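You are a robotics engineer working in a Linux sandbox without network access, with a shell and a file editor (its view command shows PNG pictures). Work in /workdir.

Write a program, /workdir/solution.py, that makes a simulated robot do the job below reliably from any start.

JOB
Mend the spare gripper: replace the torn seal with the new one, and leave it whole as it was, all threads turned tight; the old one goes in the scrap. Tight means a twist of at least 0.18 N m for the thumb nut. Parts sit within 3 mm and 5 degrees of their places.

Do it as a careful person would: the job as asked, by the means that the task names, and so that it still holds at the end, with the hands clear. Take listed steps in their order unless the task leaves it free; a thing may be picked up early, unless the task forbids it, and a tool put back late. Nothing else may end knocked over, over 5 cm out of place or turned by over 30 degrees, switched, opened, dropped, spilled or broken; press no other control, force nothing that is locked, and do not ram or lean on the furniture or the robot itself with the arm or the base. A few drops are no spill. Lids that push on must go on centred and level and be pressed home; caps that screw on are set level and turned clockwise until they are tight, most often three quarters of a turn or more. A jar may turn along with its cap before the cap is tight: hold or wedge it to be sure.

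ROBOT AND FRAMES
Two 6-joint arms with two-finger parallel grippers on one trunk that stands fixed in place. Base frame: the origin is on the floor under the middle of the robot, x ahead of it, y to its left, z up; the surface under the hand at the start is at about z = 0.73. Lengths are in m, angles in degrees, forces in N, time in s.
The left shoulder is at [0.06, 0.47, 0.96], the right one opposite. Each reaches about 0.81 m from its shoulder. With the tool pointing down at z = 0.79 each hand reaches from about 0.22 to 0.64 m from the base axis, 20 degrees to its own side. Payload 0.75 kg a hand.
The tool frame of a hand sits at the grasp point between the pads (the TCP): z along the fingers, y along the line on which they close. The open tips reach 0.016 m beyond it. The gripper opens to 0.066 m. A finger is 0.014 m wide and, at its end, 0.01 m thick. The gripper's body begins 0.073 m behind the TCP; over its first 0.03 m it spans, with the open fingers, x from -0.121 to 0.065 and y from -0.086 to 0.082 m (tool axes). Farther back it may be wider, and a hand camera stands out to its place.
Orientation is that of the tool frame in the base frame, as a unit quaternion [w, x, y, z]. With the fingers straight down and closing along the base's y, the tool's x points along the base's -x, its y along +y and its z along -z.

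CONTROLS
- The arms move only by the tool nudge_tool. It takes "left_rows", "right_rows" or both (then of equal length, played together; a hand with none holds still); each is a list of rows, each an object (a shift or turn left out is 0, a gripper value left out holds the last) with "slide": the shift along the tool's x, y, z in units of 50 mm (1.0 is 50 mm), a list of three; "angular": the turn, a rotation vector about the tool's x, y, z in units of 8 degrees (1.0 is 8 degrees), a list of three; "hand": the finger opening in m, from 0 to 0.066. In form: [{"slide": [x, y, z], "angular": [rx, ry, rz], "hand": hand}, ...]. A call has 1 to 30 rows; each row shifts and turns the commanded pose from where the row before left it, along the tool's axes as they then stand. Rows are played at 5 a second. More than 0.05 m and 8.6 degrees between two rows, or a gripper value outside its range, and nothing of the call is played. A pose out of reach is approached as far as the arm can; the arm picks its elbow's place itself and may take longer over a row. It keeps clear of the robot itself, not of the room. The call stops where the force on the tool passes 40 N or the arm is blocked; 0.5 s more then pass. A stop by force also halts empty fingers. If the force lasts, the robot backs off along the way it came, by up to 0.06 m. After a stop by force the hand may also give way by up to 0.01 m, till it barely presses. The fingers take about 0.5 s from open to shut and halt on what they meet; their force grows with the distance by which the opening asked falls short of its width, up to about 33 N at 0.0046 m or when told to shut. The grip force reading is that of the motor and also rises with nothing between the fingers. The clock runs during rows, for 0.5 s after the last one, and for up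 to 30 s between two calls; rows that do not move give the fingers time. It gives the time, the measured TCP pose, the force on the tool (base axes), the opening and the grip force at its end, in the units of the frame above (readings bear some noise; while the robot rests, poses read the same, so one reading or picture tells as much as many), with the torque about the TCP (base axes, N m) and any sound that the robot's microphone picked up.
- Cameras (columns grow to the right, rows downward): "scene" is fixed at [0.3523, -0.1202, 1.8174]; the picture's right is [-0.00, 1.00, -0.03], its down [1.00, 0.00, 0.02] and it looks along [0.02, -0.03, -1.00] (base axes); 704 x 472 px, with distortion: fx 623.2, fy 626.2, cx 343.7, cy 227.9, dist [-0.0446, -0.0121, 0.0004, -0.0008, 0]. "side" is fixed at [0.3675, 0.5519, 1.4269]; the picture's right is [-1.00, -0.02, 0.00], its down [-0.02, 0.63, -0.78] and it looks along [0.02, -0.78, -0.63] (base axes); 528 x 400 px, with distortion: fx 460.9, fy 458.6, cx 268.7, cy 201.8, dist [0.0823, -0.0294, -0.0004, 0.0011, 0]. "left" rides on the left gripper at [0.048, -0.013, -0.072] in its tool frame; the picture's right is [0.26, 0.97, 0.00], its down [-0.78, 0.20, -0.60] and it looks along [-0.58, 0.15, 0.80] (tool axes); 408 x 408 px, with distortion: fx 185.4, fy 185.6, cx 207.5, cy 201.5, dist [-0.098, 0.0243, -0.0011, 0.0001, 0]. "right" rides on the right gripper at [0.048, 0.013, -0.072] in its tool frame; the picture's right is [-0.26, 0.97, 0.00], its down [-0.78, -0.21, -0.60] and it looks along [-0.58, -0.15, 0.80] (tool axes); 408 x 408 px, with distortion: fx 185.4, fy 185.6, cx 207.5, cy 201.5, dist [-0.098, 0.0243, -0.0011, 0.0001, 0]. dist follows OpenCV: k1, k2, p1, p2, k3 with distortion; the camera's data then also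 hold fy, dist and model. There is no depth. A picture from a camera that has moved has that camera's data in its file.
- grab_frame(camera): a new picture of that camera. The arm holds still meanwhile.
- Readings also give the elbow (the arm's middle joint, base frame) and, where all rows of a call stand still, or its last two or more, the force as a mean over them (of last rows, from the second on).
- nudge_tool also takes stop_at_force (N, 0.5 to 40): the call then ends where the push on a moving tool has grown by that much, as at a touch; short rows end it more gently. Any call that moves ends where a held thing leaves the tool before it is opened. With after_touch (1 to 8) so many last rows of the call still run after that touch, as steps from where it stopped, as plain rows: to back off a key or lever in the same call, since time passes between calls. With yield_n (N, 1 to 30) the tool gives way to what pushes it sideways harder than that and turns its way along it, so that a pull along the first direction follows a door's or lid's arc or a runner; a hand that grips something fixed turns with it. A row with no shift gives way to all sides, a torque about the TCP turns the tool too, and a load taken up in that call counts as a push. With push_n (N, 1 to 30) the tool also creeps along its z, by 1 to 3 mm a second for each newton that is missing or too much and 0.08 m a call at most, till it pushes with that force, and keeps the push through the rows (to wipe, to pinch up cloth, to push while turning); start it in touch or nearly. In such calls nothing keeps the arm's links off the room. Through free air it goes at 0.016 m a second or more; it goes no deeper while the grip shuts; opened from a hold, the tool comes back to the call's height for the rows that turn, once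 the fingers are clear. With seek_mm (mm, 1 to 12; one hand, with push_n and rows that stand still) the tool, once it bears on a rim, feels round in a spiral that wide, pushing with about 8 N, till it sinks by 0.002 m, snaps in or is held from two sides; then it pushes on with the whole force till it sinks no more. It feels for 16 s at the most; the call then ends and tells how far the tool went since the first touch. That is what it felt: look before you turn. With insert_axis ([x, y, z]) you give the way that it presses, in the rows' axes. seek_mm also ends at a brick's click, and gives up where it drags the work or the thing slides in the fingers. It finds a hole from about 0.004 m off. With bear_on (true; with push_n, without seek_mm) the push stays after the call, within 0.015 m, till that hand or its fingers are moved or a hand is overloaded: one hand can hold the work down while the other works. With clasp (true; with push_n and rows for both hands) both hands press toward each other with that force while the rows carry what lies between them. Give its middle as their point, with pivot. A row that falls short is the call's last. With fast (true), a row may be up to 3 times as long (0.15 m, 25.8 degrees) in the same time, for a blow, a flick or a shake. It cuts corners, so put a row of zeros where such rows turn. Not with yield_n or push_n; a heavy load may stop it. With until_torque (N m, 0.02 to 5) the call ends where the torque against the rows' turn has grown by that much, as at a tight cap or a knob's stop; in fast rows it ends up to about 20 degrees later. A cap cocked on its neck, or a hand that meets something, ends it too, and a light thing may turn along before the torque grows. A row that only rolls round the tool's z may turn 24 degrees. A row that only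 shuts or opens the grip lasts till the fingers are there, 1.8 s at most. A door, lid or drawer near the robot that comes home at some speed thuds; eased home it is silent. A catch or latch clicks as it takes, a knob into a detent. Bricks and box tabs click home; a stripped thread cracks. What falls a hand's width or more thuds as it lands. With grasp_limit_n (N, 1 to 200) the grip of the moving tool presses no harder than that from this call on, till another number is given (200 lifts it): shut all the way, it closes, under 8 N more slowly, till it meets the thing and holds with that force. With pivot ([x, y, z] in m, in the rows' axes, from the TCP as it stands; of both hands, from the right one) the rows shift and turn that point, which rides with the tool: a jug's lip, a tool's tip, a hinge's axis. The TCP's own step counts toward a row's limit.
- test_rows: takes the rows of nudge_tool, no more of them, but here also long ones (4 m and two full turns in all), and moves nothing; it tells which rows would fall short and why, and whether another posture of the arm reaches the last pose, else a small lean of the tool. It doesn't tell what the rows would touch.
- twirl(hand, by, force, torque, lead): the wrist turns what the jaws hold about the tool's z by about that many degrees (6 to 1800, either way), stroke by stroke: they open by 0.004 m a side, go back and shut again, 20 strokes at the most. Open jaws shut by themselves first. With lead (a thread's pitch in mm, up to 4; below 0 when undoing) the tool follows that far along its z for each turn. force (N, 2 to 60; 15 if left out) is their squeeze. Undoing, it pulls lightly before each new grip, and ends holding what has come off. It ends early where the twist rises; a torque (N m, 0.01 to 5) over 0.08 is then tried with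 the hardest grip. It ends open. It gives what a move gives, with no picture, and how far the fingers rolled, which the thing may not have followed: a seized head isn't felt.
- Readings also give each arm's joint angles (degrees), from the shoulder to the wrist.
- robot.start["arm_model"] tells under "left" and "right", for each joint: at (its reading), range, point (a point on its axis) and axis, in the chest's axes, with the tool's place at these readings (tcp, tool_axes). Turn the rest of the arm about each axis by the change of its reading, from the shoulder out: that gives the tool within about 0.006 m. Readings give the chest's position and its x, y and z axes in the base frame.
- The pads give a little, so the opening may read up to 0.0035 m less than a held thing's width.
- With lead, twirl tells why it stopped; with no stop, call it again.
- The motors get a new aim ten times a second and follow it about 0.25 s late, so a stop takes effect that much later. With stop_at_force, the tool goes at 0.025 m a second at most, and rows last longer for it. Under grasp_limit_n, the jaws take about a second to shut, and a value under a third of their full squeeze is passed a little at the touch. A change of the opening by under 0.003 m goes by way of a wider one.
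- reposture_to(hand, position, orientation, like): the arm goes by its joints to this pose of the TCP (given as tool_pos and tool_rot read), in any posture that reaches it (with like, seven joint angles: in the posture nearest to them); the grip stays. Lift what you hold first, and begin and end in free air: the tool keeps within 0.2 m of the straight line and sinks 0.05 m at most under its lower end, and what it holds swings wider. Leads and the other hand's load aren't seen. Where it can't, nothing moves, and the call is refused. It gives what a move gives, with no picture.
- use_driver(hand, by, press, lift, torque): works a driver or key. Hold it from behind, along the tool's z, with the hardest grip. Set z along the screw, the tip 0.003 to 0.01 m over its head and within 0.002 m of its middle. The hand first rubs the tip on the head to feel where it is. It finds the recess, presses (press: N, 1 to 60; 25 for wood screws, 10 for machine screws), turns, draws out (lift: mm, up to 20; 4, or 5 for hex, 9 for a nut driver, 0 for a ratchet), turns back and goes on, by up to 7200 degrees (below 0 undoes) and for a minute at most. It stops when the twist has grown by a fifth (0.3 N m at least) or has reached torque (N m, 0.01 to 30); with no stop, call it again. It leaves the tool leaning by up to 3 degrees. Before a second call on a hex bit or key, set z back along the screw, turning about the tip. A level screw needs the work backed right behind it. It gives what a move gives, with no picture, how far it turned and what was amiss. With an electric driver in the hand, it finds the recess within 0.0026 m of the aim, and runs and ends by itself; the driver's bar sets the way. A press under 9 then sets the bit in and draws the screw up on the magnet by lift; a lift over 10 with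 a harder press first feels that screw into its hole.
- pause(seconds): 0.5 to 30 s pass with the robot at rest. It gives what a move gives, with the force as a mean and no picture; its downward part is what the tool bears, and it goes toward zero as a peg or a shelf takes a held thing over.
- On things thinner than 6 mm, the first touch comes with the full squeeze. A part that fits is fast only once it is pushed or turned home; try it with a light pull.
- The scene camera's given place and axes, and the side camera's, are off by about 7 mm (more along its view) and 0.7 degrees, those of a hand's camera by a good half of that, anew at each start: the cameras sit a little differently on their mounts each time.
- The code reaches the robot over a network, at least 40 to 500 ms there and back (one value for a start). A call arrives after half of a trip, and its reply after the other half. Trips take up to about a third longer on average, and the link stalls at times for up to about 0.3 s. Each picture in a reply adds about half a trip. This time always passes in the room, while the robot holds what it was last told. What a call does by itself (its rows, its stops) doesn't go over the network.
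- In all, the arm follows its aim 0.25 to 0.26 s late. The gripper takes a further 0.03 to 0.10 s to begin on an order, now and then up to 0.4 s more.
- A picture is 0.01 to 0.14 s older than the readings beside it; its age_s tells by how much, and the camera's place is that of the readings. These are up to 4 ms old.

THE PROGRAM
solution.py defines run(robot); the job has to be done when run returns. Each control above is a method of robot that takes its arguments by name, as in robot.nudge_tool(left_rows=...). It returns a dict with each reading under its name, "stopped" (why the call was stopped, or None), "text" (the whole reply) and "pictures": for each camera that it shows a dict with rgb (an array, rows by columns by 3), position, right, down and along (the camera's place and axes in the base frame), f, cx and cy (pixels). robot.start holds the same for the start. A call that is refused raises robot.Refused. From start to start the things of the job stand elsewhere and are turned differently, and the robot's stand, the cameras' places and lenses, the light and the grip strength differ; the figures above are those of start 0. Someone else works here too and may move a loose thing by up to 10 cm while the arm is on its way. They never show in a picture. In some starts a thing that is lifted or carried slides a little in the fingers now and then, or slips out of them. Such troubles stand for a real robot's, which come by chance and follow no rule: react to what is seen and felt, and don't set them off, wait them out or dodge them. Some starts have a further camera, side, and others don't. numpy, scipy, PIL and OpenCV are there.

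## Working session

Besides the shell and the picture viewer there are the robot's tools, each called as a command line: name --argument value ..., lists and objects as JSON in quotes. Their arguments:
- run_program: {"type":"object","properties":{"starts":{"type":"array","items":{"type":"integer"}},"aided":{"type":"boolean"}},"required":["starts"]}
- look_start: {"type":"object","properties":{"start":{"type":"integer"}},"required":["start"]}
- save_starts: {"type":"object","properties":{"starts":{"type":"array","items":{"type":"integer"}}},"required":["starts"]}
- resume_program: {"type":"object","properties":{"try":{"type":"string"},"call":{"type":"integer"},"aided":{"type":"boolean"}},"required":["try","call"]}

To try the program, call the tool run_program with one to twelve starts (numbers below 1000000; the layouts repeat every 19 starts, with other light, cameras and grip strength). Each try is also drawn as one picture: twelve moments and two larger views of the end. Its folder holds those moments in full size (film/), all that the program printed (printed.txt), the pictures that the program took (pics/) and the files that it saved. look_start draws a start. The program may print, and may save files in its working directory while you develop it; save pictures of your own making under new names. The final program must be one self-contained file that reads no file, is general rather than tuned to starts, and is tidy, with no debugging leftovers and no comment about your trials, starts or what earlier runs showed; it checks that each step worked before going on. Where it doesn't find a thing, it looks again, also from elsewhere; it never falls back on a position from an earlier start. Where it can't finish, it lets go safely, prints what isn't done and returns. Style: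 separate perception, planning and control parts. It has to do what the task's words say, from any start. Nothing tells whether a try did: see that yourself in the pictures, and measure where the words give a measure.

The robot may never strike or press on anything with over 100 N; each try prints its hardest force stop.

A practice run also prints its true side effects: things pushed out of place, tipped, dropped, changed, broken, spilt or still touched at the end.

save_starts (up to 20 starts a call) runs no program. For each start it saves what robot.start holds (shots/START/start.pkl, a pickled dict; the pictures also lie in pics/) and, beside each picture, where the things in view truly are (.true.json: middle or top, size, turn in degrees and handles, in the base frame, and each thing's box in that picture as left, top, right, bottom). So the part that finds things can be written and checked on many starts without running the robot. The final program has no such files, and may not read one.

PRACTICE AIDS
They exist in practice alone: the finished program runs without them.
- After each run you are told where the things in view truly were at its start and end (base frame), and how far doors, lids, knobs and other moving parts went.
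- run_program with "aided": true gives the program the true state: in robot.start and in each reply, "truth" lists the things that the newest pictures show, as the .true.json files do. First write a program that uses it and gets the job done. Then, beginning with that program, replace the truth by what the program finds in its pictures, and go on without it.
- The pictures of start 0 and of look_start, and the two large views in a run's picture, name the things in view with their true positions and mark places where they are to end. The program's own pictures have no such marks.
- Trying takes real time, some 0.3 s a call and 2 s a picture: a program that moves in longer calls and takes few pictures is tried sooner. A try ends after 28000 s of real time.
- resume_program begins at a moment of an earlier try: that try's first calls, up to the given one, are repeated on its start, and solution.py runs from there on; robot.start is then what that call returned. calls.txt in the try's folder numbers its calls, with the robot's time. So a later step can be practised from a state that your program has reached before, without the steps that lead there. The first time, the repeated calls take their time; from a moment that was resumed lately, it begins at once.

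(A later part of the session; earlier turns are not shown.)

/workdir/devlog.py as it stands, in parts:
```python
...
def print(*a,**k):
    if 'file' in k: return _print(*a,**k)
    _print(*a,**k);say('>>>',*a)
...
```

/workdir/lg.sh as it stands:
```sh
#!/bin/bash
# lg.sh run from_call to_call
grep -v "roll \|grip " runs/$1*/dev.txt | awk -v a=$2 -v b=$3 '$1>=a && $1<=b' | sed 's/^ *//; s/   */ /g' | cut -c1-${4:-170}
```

run_program --starts '[0,1,2,3,4,5,6,9,11,13,14,17]' --aided true

```text
start 0: the program ran to its end; ended at 975 s after 404 calls; force stops 0; side effects: none; picture: runs/022_start0/film.png
truly, at the start (base frame, m): seal middle [0.376, 0.017, 0.749], turned -83.0 degrees; cover plate middle [0.414, -0.13, 0.856], turned -90.0 degrees; thumb nut middle [0.414, -0.067, 0.869], turned -90.0 degrees; gripper finger middle [0.414, -0.107, 0.901], turned -90.0 degrees; thumb nut middle [0.414, -0.193, 0.869], turned -90.0 degrees; gripper finger middle [0.414, -0.153, 0.901], turned 90.0 degrees; torn seal middle [0.414, -0.13, 0.847], turned -90.0 degrees; scrap top [0.504, -0.4, 0.733], turned -90.0 degrees; seal block middle [0.376, 0.017, 0.737], turned -83.0 degrees
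truly, at the end (base frame, m): seal middle [0.413, -0.131, 0.847], turned -90.0 degrees; cover plate middle [0.415, -0.129, 0.856], turned -90.0 degrees; thumb nut middle [0.414, -0.067, 0.869], turned -15.0 degrees; gripper finger middle [0.414, -0.107, 0.901], turned -89.0 degrees; thumb nut middle [0.414, -0.193, 0.869], turned 117.0 degrees; gripper finger middle [0.414, -0.153, 0.901], turned 91.0 degrees; torn seal middle [0.505, -0.399, 0.739], turned -89.0 degrees; scrap top [0.499, -0.4, 0.733], turned -90.0 degrees; garnish board middle [0.349, 0.445, 0.803], turned 0.0 degrees; board block middle [0.349, 0.49, 0.743], turned -90.0 degrees; beaker middle [0.514, 0.445, 0.771], turned 90.0 degrees; scrap tray middle [0.499, -0.4, 0.745], turned -90.0 degrees

start 1: the program ran to its end; ended at 1055 s after 397 calls; force stops 0; side effects: none; picture: runs/022_start1/film.png
truly, at the start (base frame, m): seal middle [0.413, 0.12, 0.749], turned -93.0 degrees; cover plate middle [0.414, -0.13, 0.856], turned -90.0 degrees; thumb nut middle [0.414, -0.067, 0.869], turned -90.0 degrees; gripper finger middle [0.414, -0.107, 0.901], turned -90.0 degrees; thumb nut middle [0.414, -0.193, 0.869], turned -90.0 degrees; gripper finger middle [0.414, -0.153, 0.901], turned 90.0 degrees; torn seal middle [0.414, -0.13, 0.847], turned -90.0 degrees; scrap top [0.504, -0.4, 0.733], turned -90.0 degrees; seal block middle [0.413, 0.12, 0.737], turned -93.0 degrees; leaflet middle [0.7, -0.045, 0.863], turned -93.0 degrees; garnish board middle [0.349, 0.445, 0.803], turned 0.0 degrees; scrap tray middle [0.504, -0.4, 0.745], turned -90.0 degrees
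truly, at the end (base frame, m): seal middle [0.414, -0.131, 0.847], turned -90.0 degrees; cover plate middle [0.413, -0.131, 0.856], turned -90.0 degrees; thumb nut middle [0.414, -0.067, 0.869], turned -39.0 degrees; gripper finger middle [0.414, -0.107, 0.901], turned -91.0 degrees; thumb nut middle [0.414, -0.193, 0.869], turned -167.0 degrees; gripper finger middle [0.414, -0.153, 0.901], turned 89.0 degrees; torn seal middle [0.51, -0.401, 0.739], turned -90.0 degrees; scrap top [0.512, -0.399, 0.733], turned -90.0 degrees; garnish board middle [0.349, 0.445, 0.803], turned 0.0 degrees; garnish board middle [0.349, 0.49, 0.803], turned 0.0 degrees; garnish board middle [0.349, 0.535, 0.803], turned 0.0 degrees; board block middle [0.349, 0.49, 0.743], turned -90.0 degrees; beaker middle [0.514, 0.445, 0.771], turned 90.0 degrees; scrap tray middle [0.512, -0.399, 0.745], turned -90.0 degrees; beaker middle [0.514, 0.545, 0.771], turned 90.0 degrees; seal block middle [0.412, 0.12, 0.737], turned -93.0 degrees
trying again: the thumb nut slipped out of the jaws
trying again: the thumb nut lies otherwise than planned

start 2: the program ran to its end; ended at 980 s after 369 calls; force stops 0; side effects: none; picture: runs/022_start2/film.png
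truly, at the start (base frame, m): seal middle [0.375, 0.037, 0.749], turned -87.0 degrees; cover plate middle [0.364, -0.18, 0.856], turned -90.0 degrees; thumb nut middle [0.364, -0.117, 0.869], turned -90.0 degrees; gripper finger middle [0.364, -0.157, 0.901], turned -90.0 degrees; thumb nut middle [0.364, -0.243, 0.869], turned -90.0 degrees; gripper finger middle [0.364, -0.203, 0.901], turned 90.0 degrees; torn seal middle [0.364, -0.18, 0.847], turned -90.0 degrees; scrap top [0.454, -0.45, 0.733], turned -90.0 degrees; seal block middle [0.375, 0.037, 0.737], turned -87.0 degrees; leaflet middle [0.654, -0.135, 0.863], turned -85.0 degrees; scrap tray middle [0.454, -0.45, 0.745], turned -90.0 degrees
truly, at the end (base frame, m): seal middle [0.363, -0.18, 0.847], turned -90.0 degrees; cover plate middle [0.364, -0.18, 0.856], turned -90.0 degrees; thumb nut middle [0.364, -0.117, 0.869], turned -158.0 degrees; gripper finger middle [0.364, -0.157, 0.901], turned -89.0 degrees; thumb nut middle [0.364, -0.243, 0.869], turned 1.0 degrees; gripper finger middle [0.364, -0.203, 0.901], turned 90.0 degrees; torn seal middle [0.454, -0.448, 0.739], turned -90.0 degrees; scrap top [0.451, -0.45, 0.733], turned -90.0 degrees; garnish board middle [0.299, 0.395, 0.803], turned 0.0 degrees; board block middle [0.299, 0.44, 0.743], turned -90.0 degrees; scrap tray middle [0.451, -0.45, 0.745], turned -90.0 degrees; seal block middle [0.376, 0.037, 0.737], turned -87.0 degrees

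start 3: the program ran to its end; ended at 922 s after 374 calls; force stops 0; side effects: none; picture: runs/022_start3/film.png
truly, at the start (base frame, m): seal middle [0.303, 0.013, 0.749], turned -54.0 degrees; cover plate middle [0.364, -0.18, 0.856], turned -90.0 degrees; thumb nut middle [0.364, -0.117, 0.869], turned -90.0 degrees; gripper finger middle [0.364, -0.157, 0.901], turned -90.0 degrees; thumb nut middle [0.364, -0.243, 0.869], turned -90.0 degrees; gripper finger middle [0.364, -0.203, 0.901], turned 90.0 degrees; torn seal middle [0.364, -0.18, 0.847], turned -90.0 degrees; scrap top [0.454, -0.45, 0.733], turned -90.0 degrees; garnish board middle [0.299, 0.485, 0.803], turned 0.0 degrees; garnish board middle [0.299, 0.44, 0.803], turned 0.0 degrees; garnish board middle [0.299, 0.395, 0.803], turned 0.0 degrees; beaker middle [0.464, 0.495, 0.771], turned 90.0 degrees; beaker middle [0.464, 0.395, 0.771], turned 90.0 degrees; board block middle [0.299, 0.44, 0.743], turned -90.0 degrees; scrap tray middle [0.454, -0.45, 0.745], turned -90.0 degrees; leaflet middle [0.663, 0.74, 0.863], turned -90.0 degrees
truly, at the end (base frame, m): seal middle [0.364, -0.18, 0.847], turned -90.0 degrees; cover plate middle [0.364, -0.18, 0.856], turned -90.0 degrees; thumb nut middle [0.364, -0.117, 0.869], turned -108.0 degrees; gripper finger middle [0.364, -0.157, 0.901], turned -89.0 degrees; thumb nut middle [0.364, -0.243, 0.869], turned -87.0 degrees; gripper finger middle [0.364, -0.203, 0.901], turned 91.0 degrees; torn seal middle [0.463, -0.449, 0.739], turned -90.0 degrees; scrap top [0.463, -0.45, 0.733], turned -90.0 degrees; garnish board middle [0.299, 0.395, 0.803], turned 0.0 degrees; garnish board middle [0.299, 0.44, 0.803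], turned 0.0 degrees; garnish board middle [0.299, 0.485, 0.803], turned 0.0 degrees; board block middle [0.299, 0.44, 0.743], turned -90.0 degrees; beaker middle [0.464, 0.395, 0.771], turned 90.0 degrees; beaker middle [0.464, 0.495, 0.771], turned 90.0 degrees; scrap tray middle [0.463, -0.45, 0.745], turned -90.0 degrees

start 4: the program ran to its end; ended at 1114 s after 409 calls; force stops 0; side effects: none; picture: runs/022_start4/film.png
truly, at the start (base frame, m): seal middle [0.396, 0.103, 0.749], turned -78.0 degrees; cover plate middle [0.414, -0.13, 0.856], turned -90.0 degrees; thumb nut middle [0.414, -0.067, 0.869], turned -90.0 degrees; gripper finger middle [0.414, -0.107, 0.901], turned -90.0 degrees; thumb nut middle [0.414, -0.193, 0.869], turned -90.0 degrees; gripper finger middle [0.414, -0.153, 0.901], turned 90.0 degrees; torn seal middle [0.414, -0.13, 0.847], turned -90.0 degrees; scrap top [0.504, -0.4, 0.733], turned -90.0 degrees; seal block middle [0.396, 0.103, 0.737], turned -78.0 degrees; leaflet middle [0.675, -0.042, 0.863], turned -86.0 degrees; scrap tray middle [0.504, -0.4, 0.745], turned -90.0 degrees
truly, at the end (base frame, m): seal middle [0.415, -0.129, 0.847], turned -90.0 degrees; cover plate middle [0.415, -0.13, 0.856], turned -90.0 degrees; thumb nut middle [0.414, -0.067, 0.869], turned -47.0 degrees; gripper finger middle [0.414, -0.107, 0.901], turned -90.0 degrees; thumb nut middle [0.414, -0.193, 0.869], turned -91.0 degrees; gripper finger middle [0.414, -0.153, 0.901], turned 91.0 degrees; torn seal middle [0.506, -0.4, 0.739], turned -90.0 degrees; scrap top [0.508, -0.4, 0.733], turned -90.0 degrees; garnish board middle [0.349, 0.445, 0.803], turned 0.0 degrees; garnish board middle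 [0.349, 0.49, 0.803], turned 0.0 degrees; garnish board middle [0.349, 0.535, 0.803], turned 0.0 degrees; board block middle [0.349, 0.49, 0.743], turned -90.0 degrees; beaker middle [0.514, 0.445, 0.771], turned 90.0 degrees; scrap tray middle [0.508, -0.4, 0.745], turned -90.0 degrees; beaker middle [0.514, 0.545, 0.771], turned 90.0 degrees; seal block middle [0.398, 0.104, 0.737], turned -78.0 degrees
trying again: the thumb nut is not where it was
trying again: the thumb nut lies otherwise than planned

start 5: the program ran to its end; ended at 1039 s after 424 calls; force stops 0; side effects: none; picture: runs/022_start5/film.png
truly, at the start (base frame, m): seal middle [0.558, 0.114, 0.749], turned -92.0 degrees; cover plate middle [0.414, -0.13, 0.856], turned -90.0 degrees; thumb nut middle [0.414, -0.067, 0.869], turned -90.0 degrees; gripper finger middle [0.414, -0.107, 0.901], turned -90.0 degrees; thumb nut middle [0.414, -0.193, 0.869], turned -90.0 degrees; gripper finger middle [0.414, -0.153, 0.901], turned 90.0 degrees; torn seal middle [0.414, -0.13, 0.847], turned -90.0 degrees; scrap top [0.504, -0.4, 0.733], turned -90.0 degrees; seal block middle [0.558, 0.114, 0.737], turned -92.0 degrees
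truly, at the end (base frame, m): seal middle [0.415, -0.129, 0.847], turned -90.0 degrees; cover plate middle [0.415, -0.129, 0.856], turned -90.0 degrees; thumb nut middle [0.414, -0.067, 0.869], turned -36.0 degrees; gripper finger middle [0.414, -0.107, 0.901], turned -89.0 degrees; thumb nut middle [0.414, -0.193, 0.869], turned 1.0 degrees; gripper finger middle [0.414, -0.153, 0.901], turned 90.0 degrees; torn seal middle [0.509, -0.398, 0.739], turned -91.0 degrees; scrap top [0.513, -0.399, 0.733], turned -90.0 degrees; garnish board middle [0.349, 0.445, 0.803], turned 0.0 degrees; garnish board middle [0.349, 0.49, 0.803], turned 0.0 degrees; garnish board middle [0.349, 0.535, 0.803], turned 0.0 degrees; board block middle [0.349, 0.49, 0.743], turned -90.0 degrees; beaker middle [0.514, 0.445, 0.771], turned 90.0 degrees; scrap tray middle [0.513, -0.399, 0.745], turned -90.0 degrees; beaker middle [0.514, 0.545, 0.771], turned 90.0 degrees
trying again: the new seal lies otherwise than planned
trying again: the finger does not go on

start 6: the program ran to its end; ended at 901 s after 358 calls; force stops 0; side effects: none; picture: runs/022_start6/film.png
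truly, at the start (base frame, m): seal middle [0.378, 0.046, 0.749], turned -55.0 degrees; cover plate middle [0.414, -0.13, 0.856], turned -90.0 degrees; thumb nut middle [0.414, -0.067, 0.869], turned -90.0 degrees; gripper finger middle [0.414, -0.107, 0.901], turned -90.0 degrees; thumb nut middle [0.414, -0.193, 0.869], turned -90.0 degrees; gripper finger middle [0.414, -0.153, 0.901], turned 90.0 degrees; torn seal middle [0.414, -0.13, 0.847], turned -90.0 degrees; scrap top [0.504, -0.4, 0.733], turned -90.0 degrees; scrap tray middle [0.504, -0.4, 0.745], turned -90.0 degrees; seal block middle [0.378, 0.046, 0.737], turned -55.0 degrees; leaflet middle [0.704, -0.164, 0.863], turned -93.0 degrees
truly, at the end (base frame, m): seal middle [0.414, -0.13, 0.847], turned -90.0 degrees; cover plate middle [0.414, -0.13, 0.856], turned -90.0 degrees; thumb nut middle [0.414, -0.067, 0.869], turned -86.0 degrees; gripper finger middle [0.414, -0.107, 0.901], turned -89.0 degrees; thumb nut middle [0.414, -0.193, 0.869], turned -53.0 degrees; gripper finger middle [0.414, -0.153, 0.901], turned 91.0 degrees; torn seal middle [0.506, -0.4, 0.739], turned -90.0 degrees; scrap top [0.509, -0.4, 0.733], turned -90.0 degrees; garnish board middle [0.349, 0.445, 0.803], turned 0.0 degrees; garnish board middle [0.349, 0.49, 0.803], turned 0.0 degrees; board block middle [0.349, 0.49, 0.743], turned -90.0 degrees; beaker middle [0.514, 0.445, 0.771], turned 90.0 degrees; scrap tray middle [0.509, -0.4, 0.745], turned -90.0 degrees; beaker middle [0.514, 0.545, 0.771], turned 90.0 degrees; seal block middle [0.378, 0.045, 0.737], turned -55.0 degrees

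start 9: the program ran to its end; ended at 531 s after 204 calls; force stops 0; side effects: none; picture: runs/022_start9/film.png
truly, at the start (base frame, m): seal middle [0.362, 0.076, 0.749], turned -78.0 degrees; cover plate middle [0.414, -0.13, 0.856], turned -90.0 degrees; thumb nut middle [0.414, -0.067, 0.869], turned -90.0 degrees; gripper finger middle [0.414, -0.107, 0.901], turned -90.0 degrees; thumb nut middle [0.414, -0.193, 0.869], turned -90.0 degrees; gripper finger middle [0.414, -0.153, 0.901], turned 90.0 degrees; torn seal middle [0.414, -0.13, 0.847], turned -90.0 degrees; scrap top [0.504, -0.4, 0.733], turned -90.0 degrees; seal block middle [0.362, 0.076, 0.737], turned -78.0 degrees; scrap tray middle [0.504, -0.4, 0.745], turned -90.0 degrees
truly, at the end (base frame, m): seal middle [0.415, -0.129, 0.847], turned -90.0 degrees; cover plate middle [0.663, -0.383, 0.734], turned -88.0 degrees; thumb nut middle [0.289, -0.287, 0.738], turned -28.0 degrees; gripper finger middle [0.357, -0.339, 0.769], turned -119.0 degrees; thumb nut middle [0.504, -0.242, 0.738], turned -169.0 degrees; gripper finger middle [0.364, -0.474, 0.769], turned 60.0 degrees; torn seal middle [0.504, -0.402, 0.739], turned -89.0 degrees; scrap top [0.5, -0.4, 0.733], turned -90.0 degrees; scrap tray middle [0.5, -0.4, 0.745], turned -90.0 degrees; seal block middle [0.361, 0.074, 0.737], turned -77.0 degrees
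trying again: the jaws did not close well on the cover plate
trying again: the cover plate is not where it was
trying again: there is no way to take the cover plate
trying again: there is no way to take the cover plate
trying again: there is no way to take the cover plate
trying again: there is no way to take the cover plate
trying again: there is no way to take the cover plate
trying again: there is no way to take the cover plate
trying again: there is no way to take the cover plate
trying again: there is no way to take the cover plate
trying again: there is no way to take the cover plate
trying again: there is no way to take the cover plate
stopped: the cover plate could not be brought to the seat
not done: cover plate to the seat
not done: thumb nut to the seat
not done: thumb nut to the seat
not done: finger to the seat
not done: finger to the seat

start 11: the program ran to its end; ended at 979 s after 377 calls; force stops 0; side effects: none; picture: runs/022_start11/film.png
truly, at the start (base frame, m): seal middle [0.324, 0.02, 0.749], turned -110.0 degrees; cover plate middle [0.364, -0.13, 0.856], turned -90.0 degrees; thumb nut middle [0.364, -0.067, 0.869], turned -90.0 degrees; gripper finger middle [0.364, -0.107, 0.901], turned -90.0 degrees; thumb nut middle [0.364, -0.193, 0.869], turned -90.0 degrees; gripper finger middle [0.364, -0.153, 0.901], turned 90.0 degrees; torn seal middle [0.364, -0.13, 0.847], turned -90.0 degrees; scrap top [0.454, -0.4, 0.733], turned -90.0 degrees; seal block middle [0.324, 0.02, 0.737], turned -110.0 degrees; scrap tray middle [0.454, -0.4, 0.745], turned -90.0 degrees; leaflet middle [0.636, -0.017, 0.863], turned -83.0 degrees
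truly, at the end (base frame, m): seal middle [0.365, -0.129, 0.847], turned -90.0 degrees; cover plate middle [0.364, -0.129, 0.856], turned -90.0 degrees; thumb nut middle [0.364, -0.067, 0.869], turned -105.0 degrees; gripper finger middle [0.364, -0.107, 0.901], turned -89.0 degrees; thumb nut middle [0.364, -0.193, 0.869], turned -73.0 degrees; gripper finger middle [0.364, -0.153, 0.901], turned 91.0 degrees; torn seal middle [0.455, -0.4, 0.739], turned -90.0 degrees; scrap top [0.455, -0.399, 0.733], turned -90.0 degrees; beaker middle [0.464, 0.445, 0.771], turned 90.0 degrees; scrap tray middle [0.455, -0.399, 0.745], turned -90.0 degrees

start 13: the program ran to its end; ended at 943 s after 382 calls; force stops 0; side effects: none; picture: runs/022_start13/film.png
truly, at the start (base frame, m): seal middle [0.469, 0.1, 0.749], turned -60.0 degrees; cover plate middle [0.414, -0.13, 0.856], turned -90.0 degrees; thumb nut middle [0.414, -0.067, 0.869], turned -90.0 degrees; gripper finger middle [0.414, -0.107, 0.901], turned -90.0 degrees; thumb nut middle [0.414, -0.193, 0.869], turned -90.0 degrees; gripper finger middle [0.414, -0.153, 0.901], turned 90.0 degrees; torn seal middle [0.414, -0.13, 0.847], turned -90.0 degrees; scrap top [0.504, -0.4, 0.733], turned -90.0 degrees; seal block middle [0.469, 0.1, 0.737], turned -60.0 degrees; scrap tray middle [0.504, -0.4, 0.745], turned -90.0 degrees
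truly, at the end (base frame, m): seal middle [0.414, -0.131, 0.847], turned -90.0 degrees; cover plate middle [0.414, -0.131, 0.856], turned -91.0 degrees; thumb nut middle [0.414, -0.067, 0.869], turned -66.0 degrees; gripper finger middle [0.414, -0.107, 0.901], turned -89.0 degrees; thumb nut middle [0.414, -0.193, 0.869], turned -58.0 degrees; gripper finger middle [0.414, -0.153, 0.901], turned 90.0 degrees; torn seal middle [0.511, -0.402, 0.739], turned -91.0 degrees; scrap top [0.514, -0.399, 0.733], turned -90.0 degrees; garnish board middle [0.349, 0.445, 0.803], turned 0.0 degrees; board block middle [0.349, 0.49, 0.743], turned -90.0 degrees; beaker middle [0.514, 0.445, 0.771], turned 90.0 degrees; scrap tray middle [0.514, -0.399, 0.745], turned -90.0 degrees; beaker middle [0.514, 0.545, 0.771], turned 90.0 degrees; seal block middle [0.468, 0.1, 0.737], turned -60.0 degrees
trying again: there is no way to take the thumb nut

start 14: the program ran to its end; ended at 989 s after 386 calls; force stops 0; side effects: none; picture: runs/022_start14/film.png
truly, at the start (base frame, m): seal middle [0.372, 0.09, 0.749], turned -115.0 degrees; cover plate middle [0.414, -0.13, 0.856], turned -90.0 degrees; thumb nut middle [0.414, -0.067, 0.869], turned -90.0 degrees; gripper finger middle [0.414, -0.107, 0.901], turned -90.0 degrees; thumb nut middle [0.414, -0.193, 0.869], turned -90.0 degrees; gripper finger middle [0.414, -0.153, 0.901], turned 90.0 degrees; torn seal middle [0.414, -0.13, 0.847], turned -90.0 degrees; scrap top [0.504, -0.4, 0.733], turned -90.0 degrees; seal block middle [0.372, 0.09, 0.737], turned -115.0 degrees; scrap tray middle [0.504, -0.4, 0.745], turned -90.0 degrees; leaflet middle [0.708, -0.166, 0.863], turned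 -86.0 degrees
truly, at the end (base frame, m): seal middle [0.414, -0.13, 0.847], turned -89.0 degrees; cover plate middle [0.415, -0.13, 0.856], turned -90.0 degrees; thumb nut middle [0.414, -0.067, 0.869], turned -111.0 degrees; gripper finger middle [0.414, -0.107, 0.901], turned -89.0 degrees; thumb nut middle [0.414, -0.193, 0.869], turned -56.0 degrees; gripper finger middle [0.414, -0.153, 0.901], turned 90.0 degrees; torn seal middle [0.506, -0.398, 0.739], turned -91.0 degrees; scrap top [0.505, -0.4, 0.733], turned -90.0 degrees; garnish board middle [0.349, 0.445, 0.803], turned 0.0 degrees; garnish board middle [0.349, 0.49, 0.803], turned 0.0 degrees; board block middle [0.349, 0.49, 0.743], turned -90.0 degrees; beaker middle [0.514, 0.445, 0.771], turned 90.0 degrees; scrap tray middle [0.505, -0.4, 0.745], turned -90.0 degrees; seal block middle [0.371, 0.091, 0.737], turned -115.0 degrees

start 17: the program ran to its end; ended at 1229 s after 465 calls; force stops 0; side effects: none; picture: runs/022_start17/film.png
truly, at the start (base frame, m): seal middle [0.479, 0.078, 0.749], turned -113.0 degrees; cover plate middle [0.414, -0.13, 0.856], turned -90.0 degrees; thumb nut middle [0.414, -0.067, 0.869], turned -90.0 degrees; gripper finger middle [0.414, -0.107, 0.901], turned -90.0 degrees; thumb nut middle [0.414, -0.193, 0.869], turned -90.0 degrees; gripper finger middle [0.414, -0.153, 0.901], turned 90.0 degrees; torn seal middle [0.414, -0.13, 0.847], turned -90.0 degrees; scrap top [0.363, -0.274, 0.733], turned 144.0 degrees; seal block middle [0.479, 0.078, 0.737], turned -113.0 degrees; scrap tray middle [0.363, -0.274, 0.745], turned 144.0 degrees; leaflet middle [0.687, -0.105, 0.863], turned -81.0 degrees
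truly, at the end (base frame, m): seal middle [0.415, -0.129, 0.847], turned -90.0 degrees; cover plate middle [0.415, -0.129, 0.856], turned -90.0 degrees; thumb nut middle [0.414, -0.067, 0.869], turned -95.0 degrees; gripper finger middle [0.414, -0.107, 0.901], turned -88.0 degrees; thumb nut middle [0.414, -0.193, 0.869], turned -89.0 degrees; gripper finger middle [0.414, -0.153, 0.901], turned 91.0 degrees; torn seal middle [0.373, -0.282, 0.739], turned -33.0 degrees; scrap top [0.369, -0.273, 0.733], turned 149.0 degrees; garnish board middle [0.349, 0.445, 0.803], turned 0.0 degrees; garnish board middle [0.349, 0.49, 0.803], turned 0.0 degrees; garnish board middle [0.349, 0.535, 0.803], turned 0.0 degrees; scrap tray middle [0.369, -0.273, 0.745], turned 149.0 degrees; board block middle [0.349, 0.49, 0.743], turned -90.0 degrees; beaker middle [0.514, 0.445, 0.771], turned 90.0 degrees; beaker middle [0.514, 0.545, 0.771], turned 90.0 degrees; seal block middle [0.478, 0.078, 0.737], turned -113.0 degrees
```

```bash
cd /workdir; for s in 1 4 5 13 17; do echo == $s; grep -B5 -A4 ">>>" runs/022_start$s/dev.txt | grep -v "roll \|grip " | sed 's/^ *//; s/   */ /g' | cut -c1-185 | head -34; done; echo; grep " plan " runs/022_start17/dev.txt | cut -c1-180; grep -h " hold p" runs/022_start*/dev.txt | awk '{print}' | sed 's/.*\[\(.*\)|.*/\1/' | awk '{d=sqrt($1*$1+$2*$2+$3*$3); if (d>3.5) n++; m++} END {print n,m}'
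```

```text
== 1
78 218 settle True 1 miss [1.0 -1.1 -0.4 | -0.1 -0.0 -0.0]
82 230 sink -8.0 tool (414.3 -67.8 161.9 yaw -153 lean 0) part F [-0.9 1. -1.2] w 25.2
84 240 ! stopped in row 30 (right hand): the held thing left the tool; the commanded pose is now the measured one thud
84 240 >>> trying again: the thumb nut slipped out of the jaws
87 247 went right (508.5 -220.4 209.8 yaw 0 lean 2) miss [ 2.14 0.56 11.94] F [ 0.7 0.7 -1.2]
88 247 search p13 thumb nut (False,) (493.4 -200.7 2.2 yaw 0 tilt 0) m1.00/n44 m0.69/n64 m0.29/n42 true-bel [ 2.62 1.73 -2.23] tilt 0 1.3s
88 247 CHECKPOINT 03
88 247 BRING thumb nut table
--
208 548 CHECKPOINT 08
208 548 BRING thumb nut seat
208 548 plan right cost 0.68 from (492.5 -200.7 -0.8 yaw 0 tilt 0) tool (494.5 -204.2 20.1 yaw -60 lean 20) to (630.0 -380.0 -0.8 yaw -30 tilt 0) tool (628.0 -383.4 20.1 yaw -120 lean 2
209 557 went right (501.3 -216.5 63.5 yaw -60 lean 20) miss [-0.8 0.79 1.86] F [-4.2 -0.9 -0.8]
210 557 locate p29 thumb nut (493.9 -200.1 8.1 yaw 0 tilt 0) m1.00/n44 [1.4 0.6 4.5 | 0.0 0.0 -0.0] true-bel [ 2.09 1.1 -8.13] tilt 0
210 557 >>> trying again: the thumb nut lies otherwise than planned
210 557 plan right cost 0.56 from (493.9 -200.1 8.1 yaw 0 tilt 0) tool (495.0 -202.0 24.2 yaw -60 lean 20) to (630.0 -380.0 0.6 yaw -60 tilt 0) tool (628.1 -381.1 16.7 yaw -150 lean 20)
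211 562 went right (505.1 -216.6 71.6 yaw -60 lean 20) miss [1.62 0.06 1.05] F [ 6.5 1.8 -1.3]
212 562 locate p30 thumb nut (494.2 -199.9 9.5 yaw 0 tilt 0) m1.00/n44 [0.3 0.2 1.4 | 0.0 0.0 0.0] true-bel [ 1.8 0.89 -9.52] tilt 0
== 4
291 784 CHECKPOINT 09
291 784 BRING thumb nut seat
291 784 plan right final cost 0.06 from (342.0 -259.0 -0.8 yaw -0 tilt 0) tool (342.0 -259.0 17.1 yaw 90 lean 0) to (411.2 -190.6 136.4 yaw 180 tilt 0) tool (411.2 -190.6 154.3 yaw 90 l
292 790 went right (344.4 -260.1 61.8 yaw 91 lean 0) miss [ 2.35 -1.11 0.64] F [ 0.3 -0.2 -2. ]
293 790 locate p35 thumb nut None m0.00/n44 expected (342.0 -259.0 3.0 yaw -0 tilt 0) true-bel [-45.01 47. -3.01] tilt 0
293 790 >>> trying again: the thumb nut is not where it was
294 795 went right (342.1 -258.3 199.6 yaw -0 lean 0) miss [0.14 0.75 0.47] F [2.4 2.4 0. ]
295 795 search p36 thumb nut (False,) (293.3 -213.0 19.3 yaw 0 tilt 0) m1.00/n44 m0.62/n64 m0.36/n44 true-bel [ 3.7 1.03 -19.32] tilt 0 1.7s
295 795 plan right final cost 0.02 from (293.3 -213.0 19.3 yaw 0 tilt 0) tool (293.3 -213.0 35.8 yaw -30 lean 0) to (411.2 -190.6 136.4 yaw 60 tilt 0) tool (411.2 -190.6 152.9 yaw -30 l
296 801 went right (292.7 -213.7 81.9 yaw -30 lean 0) miss [-0.61 -0.7 0.57] F [-1.9 -0.9 -1.8]
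297 801 locate p37 thumb nut (292.7 -211.1 2.1 yaw 0 tilt 0) m1.00/n44 [-0.6 2.0 -17.3 | 0.0 0.0 0.0] true-bel [ 4.26 -0.95 -2.07] tilt 0
297 801 >>> trying again: the thumb nut lies otherwise than planned
297 801 plan right final cost 0.02 from (292.7 -211.1 -0.8 yaw 0 tilt 0) tool (292.7 -211.1 15.7 yaw -30 lean 0) to (411.2 -190.6 136.4 yaw 60 tilt 0) tool (411.2 -190.6 152.9 yaw -30 l
298 804 went right (292.4 -210.9 61.2 yaw -30 lean 0) miss [-0.38 0.18 0.08] F [ 2.5 2.9 -1.2]
299 804 locate p38 thumb nut (291.9 -210.6 3.3 yaw 0 tilt 0) m0.89/n44 [-0.8 0.5 1.3 | 0.0 0.0 0.0] true-bel [ 5.08 -1.44 -3.35] tilt 0
== 5
155 375 BRING new seal seat
155 375 plan left cost 0.63 from (562.1 129.2 13.6 yaw -0 tilt 0) tool (562.1 131.4 25.9 yaw 90 lean 10) to (300.0 10.0 4.2 yaw -30 tilt 0) tool (301.1 11.9 16.6 yaw 60 lean 10) 1.2s
156 381 went right (299.5 -352.7 319.7 yaw -0 lean 0) miss [-0.5 -0.12 -0.25] F [-0.2 -0.5 -0.6]
157 385 went left (561.2 139.5 85.3 yaw 90 lean 10) miss [-0.91 -1.72 3.58] F [-4.3 2.2 -0.6]
158 385 locate p21 new seal (552.4 117.4 14.6 yaw -1 tilt 0) m0.83/n336 [-9.6 -11.9 1.0 | 0.0 0.0 -1.1] true-bel [ 5.62 -3.39 -0.56] tilt 0
158 385 >>> trying again: the new seal lies otherwise than planned
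158 385 plan left cost 0.59 from (552.4 117.4 14.6 yaw -1 tilt 0) tool (552.4 119.6 26.9 yaw 89 lean 10) to (300.0 10.0 4.2 yaw -30 tilt 0) tool (301.1 11.9 16.6 yaw 60 lean 10) 1.1s
159 389 went left (552.9 128.8 83.7 yaw 89 lean 10) miss [ 0.22 -0.63 0.93] F [ 3. -2.5 -1.7]
160 389 locate p22 new seal (552.5 117.6 14.5 yaw -1 tilt 0) m0.83/n340 [0.1 0.2 -0.1 | 0.0 0.0 0.0] true-bel [ 5.53 -3.58 -0.49] tilt 0
163 395 settle True 1 miss [0.4 -0.6 0.4 | -0.1 -0.0 0.4]
--
369 911 stand p44 right True m0.92/n293 innov [-0.4 0.1 -0.2 | -0.1 -0.0 0.0] 0.2s
373 918 settle True 3 miss [0.1 0.5 -0.9 | 0.1 -0.1 -0.1]
374 920 sink 6.7 tool (413.0 -99.7 195.6 yaw 92 lean 0) part (413.3 -96.8 146.1 yaw 1 tilt 0) F [3.2 4. 2.7] w 19.0
375 925 stir 3.9 tool (413.6 -99.0 195.8 yaw 92 lean 0) part (413.9 -96.2 146.4 yaw 1 tilt 0) F [-0.7 -0.9 -1.5] w 19.0
376 931 stir 5.2 tool (414.6 -97.8 195.5 yaw 92 lean 1) part (414.8 -95.0 146.1 yaw 1 tilt 0) F [-2.1 -1.8 2.2] w 19.0
376 931 >>> trying again: the finger does not go on
378 937 went right (338.7 -332.2 61.9 yaw 61 lean 1) miss [-0.55 -1.07 0.09] F [ 0.9 -0.2 -0.6]
379 939 let go (341.7 -328.1 -0.5 yaw -30 tilt 0) F [-3.7 -1.6 7.4]
382 943 locate p45 finger (342.6 -327.9 -1.3 yaw -29 tilt 0) m0.82/n135 [0.7 0.6 -0.8 | -0.3 0.3 1.1] true-bel [-0.88 -4.79 1.03] tilt 0
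== 13
203 496 stand p28 right True m0.90/n439 innov [-1.7 -0.1 -0.3 | 0.0 -0.2 0.0] 0.2s
203 496 locate p28 cover plate (407.5 -133.1 119.9 yaw -1 tilt 0) m0.92/n313 [0.2 0.0 0.1 | 0.0 0.0 0.0] true-bel [7.49 4.1 1.61] tilt 0
203 496 CHECKPOINT 08
203 496 BRING thumb nut seat
203 496 plan NONE 0.1s
203 496 >>> trying again: there is no way to take the thumb nut
204 501 went right (291.5 -198.5 199.0 yaw 0 lean 0) miss [ 1.02 -0.08 1.22] F [-0.5 0. -1.3]
205 501 search p29 thumb nut (False,) (289.8 -197.5 -2.6 yaw 0 tilt 0) m1.00/n44 m0.69/n64 m0.28/n42 true-bel [8.16 2.49 2.6 ] tilt 0 1.4s
205 501 plan right final cost 0.03 from (289.8 -197.5 -2.2 yaw 0 tilt 0) tool (289.8 -197.5 14.3 yaw -30 lean 0) to (408.3 -70.1 135.0 yaw 59 tilt 0) tool (408.3 -70.1 151.5 yaw -31 lea
206 506 went right (288.5 -199.3 60.3 yaw -30 lean 0) miss [-1.36 -1.84 0.54] F [-2.1 -3. -0.9]
== 17

  16   48  plan right  cost 0.32 from (410.8 -104.7 126.2 yaw -0 tilt 0) tool (410.8 -107.7 176.2 yaw 90 lean 0) to (390.7 -448.7 -5.8 yaw -30 tilt 0) tool (389.2 -451.3 44.2 yaw 6
  29   89  plan right  cost 0.37 from (410.0 -153.0 125.7 yaw 179 tilt 0) tool (410.1 -150.0 175.7 yaw -91 lean 0) to (530.7 -211.3 -6.3 yaw -150 tilt 0) tool (529.2 -208.7 43.7 ya
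  39  116  plan right  cost 0.33 from (410.6 -65.9 125.5 yaw -1 tilt 0) tool (410.6 -65.9 144.6 yaw -61 lean 0) to (520.0 -490.0 -5.5 yaw -30 tilt 0) tool (520.0 -490.0 13.6 yaw -1
  88  245  plan right  cost 0.41 from (406.6 -193.7 126.3 yaw -1 tilt 0) tool (406.6 -193.7 145.4 yaw -91 lean 0) to (590.0 -470.0 -4.7 yaw -30 tilt 0) tool (590.0 -470.0 14.4 yaw 
 140  377  plan right  cost 0.47 from (406.9 -130.3 119.2 yaw -1 tilt 0) tool (406.9 -130.3 131.7 yaw -91 lean 0) to (530.0 -370.0 0.7 yaw -15 tilt 0) tool (530.0 -370.0 13.2 yaw -
 150  405  plan right final cost 0.28 from (406.9 -130.3 109.3 yaw -1 tilt 0) tool (406.4 -165.3 121.8 yaw -91 lean 0) to (364.0 -282.4 4.3 yaw 52 tilt 0) tool (391.7 -303.7 16.8 y
 162  439  plan left  cost 0.53 from (476.9 77.7 11.8 yaw -24 tilt 0) tool (472.9 68.6 24.3 yaw 66 lean 0) to (300.0 10.0 1.3 yaw -30 tilt 0) tool (295.0 1.3 13.8 yaw 60 lean 0) 0.
 173  468  plan right final cost 0.04 from (299.7 9.2 1.3 yaw -31 tilt 0) tool (299.7 9.2 14.3 yaw 59 lean 0) to (406.9 -130.1 109.8 yaw -1 tilt 0) tool (406.9 -130.1 122.8 yaw 89 
 195  526  plan right final cost -0.07 from (406.5 -130.2 109.7 yaw -1 tilt 4) tool (407.0 -130.2 116.7 yaw 89 lean 4) to (406.9 -130.3 109.2 yaw -1 tilt 0) tool (406.9 -130.3 116.
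 209  556  plan right final cost -0.07 from (406.5 -129.4 110.0 yaw -1 tilt 3) tool (406.8 -129.4 117.0 yaw 89 lean 3) to (406.8 -130.3 109.0 yaw -1 tilt 0) tool (406.8 -130.3 116.
 227  597  plan right final cost 0.05 from (526.7 -371.4 -3.4 yaw -15 tilt 0) tool (526.7 -371.4 13.1 yaw 75 lean 0) to (406.9 -130.4 118.6 yaw -1 tilt 0) tool (406.9 -130.4 135.1 
 244  639  plan right final cost 0.04 from (518.3 -490.3 -3.2 yaw -0 tilt 0) tool (518.3 -490.3 13.3 yaw -60 lean 0) to (407.8 -67.4 134.0 yaw 89 tilt 0) tool (407.8 -67.4 150.5 ya
 259  674  plan right final cost 0.03 from (407.6 -67.4 134.2 yaw -1 tilt 0) tool (407.6 -67.4 150.7 yaw -91 lean 0) to (407.6 -67.4 134.2 yaw -1 tilt 0) tool (407.6 -67.4 150.7 ya
 316  847  plan right final cost 0.04 from (587.3 -468.3 -2.8 yaw -0 tilt 0) tool (587.3 -468.3 13.7 yaw 30 lean 0) to (405.8 -193.4 134.4 yaw 149 tilt 0) tool (405.8 -193.4 150.9 
 333  889  plan right final cost 0.04 from (406.0 -193.8 134.2 yaw -1 tilt 0) tool (406.0 -193.8 150.7 yaw -61 lean 0) to (406.0 -193.8 134.2 yaw 29 tilt 0) tool (406.0 -193.8 150.
 395 1066  plan right final cost 0.02 from (390.2 -448.0 -2.9 yaw -28 tilt 0) tool (388.8 -450.6 47.1 yaw 62 lean 0) to (407.3 -106.7 129.1 yaw -1 tilt 0) tool (407.2 -109.7 179.1 
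 414 1111  plan right final cost 0.08 from (530.8 -214.1 -2.4 yaw -150 tilt 0) tool (529.3 -211.5 47.6 yaw -60 lean 0) to (406.9 -154.4 129.6 yaw 179 tilt 0) tool (406.9 -151.4 179
 432 1156  plan right final cost 0.00 from (403.9 -157.7 123.4 yaw 177 tilt 0) tool (404.1 -154.7 173.4 yaw -93 lean 0) to (406.7 -154.4 129.8 yaw 179 tilt 0) tool (406.8 -151.4 17
 446 1184  plan right final cost 0.00 from (404.1 -157.7 124.1 yaw 178 tilt 0) tool (404.2 -154.7 174.1 yaw -92 lean 0) to (406.7 -154.5 129.9 yaw 179 tilt 0) tool (406.8 -151.5 17
8 95
```

```bash
cd /workdir; grep -n "BRING" runs/022_start9/dev.txt | cut -c1-80;  ./lg.sh 022_start9 170 190 185; grep " plan " runs/022_start9/dev.txt | head -8| cut -c1-180
```

```text
14:  16   47 BRING finger table
26:  27   85 BRING finger table
37:  37  114 BRING thumb nut table
68:  88  242 BRING thumb nut table
96: 133  356 BRING cover plate table
106: 143  383 BRING torn seal tray
120: 155  413 BRING new seal seat
137: 172  453 BRING cover plate seat
172 453 stand p23 right True m0.85/n483 innov [-0.9 -0.6 0.5 | 0.2 -0.3 0.1] 0.2s
172 453 locate p23 new seal (409.6 -127.0 111.1 yaw 0 tilt 0) m0.94/n301 [0.2 0.1 0.3 | 0.0 0.0 -0.1] true-bel [ 5.44 -1.95 0.93] tilt 0
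172 453 CHECKPOINT 07
172 453 BRING cover plate seat
172 453 plan right final cost 0.28 from (644.7 -377.2 -1.2 yaw 0 tilt 0) tool (644.7 -390.3 16.4 yaw 90 lean 10) to (409.3 -127.2 120.8 yaw 1 tilt 0) tool (409.4 -140.3 138.4 yaw 91 lea
173 458 went right (647.1 -398.8 66.5 yaw 90 lean 10) miss [ 2.38 -0.05 2.08] F [10. -0.3 -0.3]
174 458 locate p24 cover plate (642.9 -379.8 -0.1 yaw 0 tilt 0) m0.97/n340 [-1.7 -2.7 0.2 | 0.0 0.0 -0.0] true-bel [ 2.05 -4.15 -0.37] tilt 0
178 467 settle False 2 miss [4.4 1.9 7.9 | 0.3 -0.7 -0.2]
179 469 >>> trying again: the jaws did not close well on the cover plate
181 473 plan right final cost 0.23 from (642.9 -379.8 -1.2 yaw 0 tilt 0) tool (642.9 -383.0 16.4 yaw 90 lean 10) to (409.3 -127.2 120.8 yaw 1 tilt 0) tool (409.4 -130.3 138.4 yaw 91 lea
182 475 went right (642.0 -389.8 64.8 yaw 90 lean 10) miss [-0.97 1.88 -1.32] F [-4.3 -0.2 -0.7]
183 475 locate p25 cover plate None m0.25/n334 expected (642.9 -379.8 -0.1 yaw 0 tilt 0) true-bel [20.05 -3.15 -0.37] tilt 0
183 475 >>> trying again: the cover plate is not where it was
184 481 went right (613.3 -383.1 198.2 yaw 3 lean 0) miss [ 0.01 1.35 -0.55] F [9.9 1.1 1.3]
185 481 search p26 cover plate (False,) (660.0 -378.0 -0.4 yaw 2 tilt 0) m0.98/n332 m0.42/n323 m0.44/n201 true-bel [ 2.99 -4.99 -0.11] tilt 0 1.8s
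185 481 plan NONE 0.2s
185 481 >>> trying again: there is no way to take the cover plate
186 486 went right (600.8 -388.2 197.5 yaw 6 lean 0) miss [ 0.11 -1.05 -1.26] F [-3.4 -1. -1.5]
187 486 search p27 cover plate (False,) (660.1 -378.3 -0.8 yaw 2 tilt 0) m0.98/n311 m0.50/n278 m0.45/n326 true-bel [ 2.89 -4.7 0.27] tilt 0 2.0s
187 486 plan NONE 0.2s
187 486 >>> trying again: there is no way to take the cover plate
188 490 went right (600.8 -386.1 198.5 yaw 6 lean 0) miss [ 0.01 1.3 -0.25] F [ 2.1 0.2 -1.2]
189 490 search p28 cover plate (False,) (659.8 -378.0 0.1 yaw 2 tilt 0) m0.98/n319 m0.50/n280 m0.45/n325 true-bel [ 3.24 -4.96 -0.6 ] tilt 0 1.8s
189 490 plan NONE 0.2s
189 490 >>> trying again: there is no way to take the cover plate
190 495 went right (600.0 -387.0 197.4 yaw 6 lean 0) miss [-0.45 0.18 -1.35] F [-2. 0.4 -1.9]
  16   47  plan right  cost 0.15 from (409.8 -103.3 128.5 yaw -0 tilt 0) tool (409.8 -106.3 178.5 yaw 90 lean 0) to (350.7 -338.7 -3.5 yaw -30 tilt 0) tool (349.2 -341.3 46.5 yaw 6
  27   85  plan right  cost 0.30 from (409.5 -151.3 128.4 yaw 180 tilt 0) tool (409.6 -148.3 178.4 yaw -90 lean 0) to (359.3 -471.3 -3.6 yaw 150 tilt 0) tool (360.8 -468.7 46.4 yaw
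  37  114  plan right  cost 0.46 from (410.0 -64.4 127.2 yaw -0 tilt 0) tool (410.0 -64.4 146.3 yaw -60 lean 0) to (280.0 -290.0 -3.8 yaw 60 tilt 0) tool (280.0 -290.0 15.3 yaw -30
  88  242  plan right  cost 0.42 from (409.3 -190.9 127.4 yaw -0 tilt 0) tool (409.3 -190.9 146.5 yaw 120 lean 0) to (500.0 -240.0 -3.6 yaw -90 tilt 0) tool (500.0 -240.0 15.5 yaw 
 133  356  plan right  cost 0.99 from (408.9 -127.7 119.4 yaw 0 tilt 0) tool (408.9 -127.7 131.9 yaw 90 lean 0) to (640.0 -380.0 0.9 yaw 0 tilt 0) tool (640.0 -380.0 13.4 yaw 90 le
 143  383  plan right final cost 0.03 from (408.9 -127.6 109.8 yaw 0 tilt 0) tool (408.9 -127.6 122.3 yaw 90 lean 0) to (503.6 -398.5 4.8 yaw -1 tilt 0) tool (503.6 -398.5 17.3 yaw
 155  413  plan right final cost 0.12 from (357.4 79.0 12.1 yaw 12 tilt 0) tool (357.9 76.6 18.6 yaw 102 lean 20) to (408.7 -127.6 110.1 yaw 0 tilt 0) tool (408.7 -130.0 116.6 yaw 
 172  453  plan right final cost 0.28 from (644.7 -377.2 -1.2 yaw 0 tilt 0) tool (644.7 -390.3 16.4 yaw 90 lean 10) to (409.3 -127.2 120.8 yaw 1 tilt 0) tool (409.4 -140.3 138.4 ya
```

```bash
cd /workdir; ls runs/022_start1/film; python3 -c "
import cv2,numpy as np,glob
fs=sorted(glob.glob('runs/022_start1/film/*.png'))
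im=[cv2.imread(f) for f in fs];print(im[0].shape)
a=cv2.imread('start0/pics/000_side.png');print(a.shape)
sel=[im[i] for i in (1,3,6,8)]
m=np.vstack([np.hstack(sel[:2]),np.hstack(sel[2:])]);cv2.imwrite('tmp/m.png',m)
cv2.imwrite('tmp/s.png',cv2.resize(a,None,fx=2,fy=2,interpolation=cv2.INTER_CUBIC))
"
```

```text
00_0s.png
01_62s.png
02_90s.png
03_136s.png
04_173s.png
05_255s.png
06_321s.png
07_451s.png
08_562s.png
09_778s.png
10_920s.png
11_1055s.png
(400, 640, 3)
(400, 528, 3)
```

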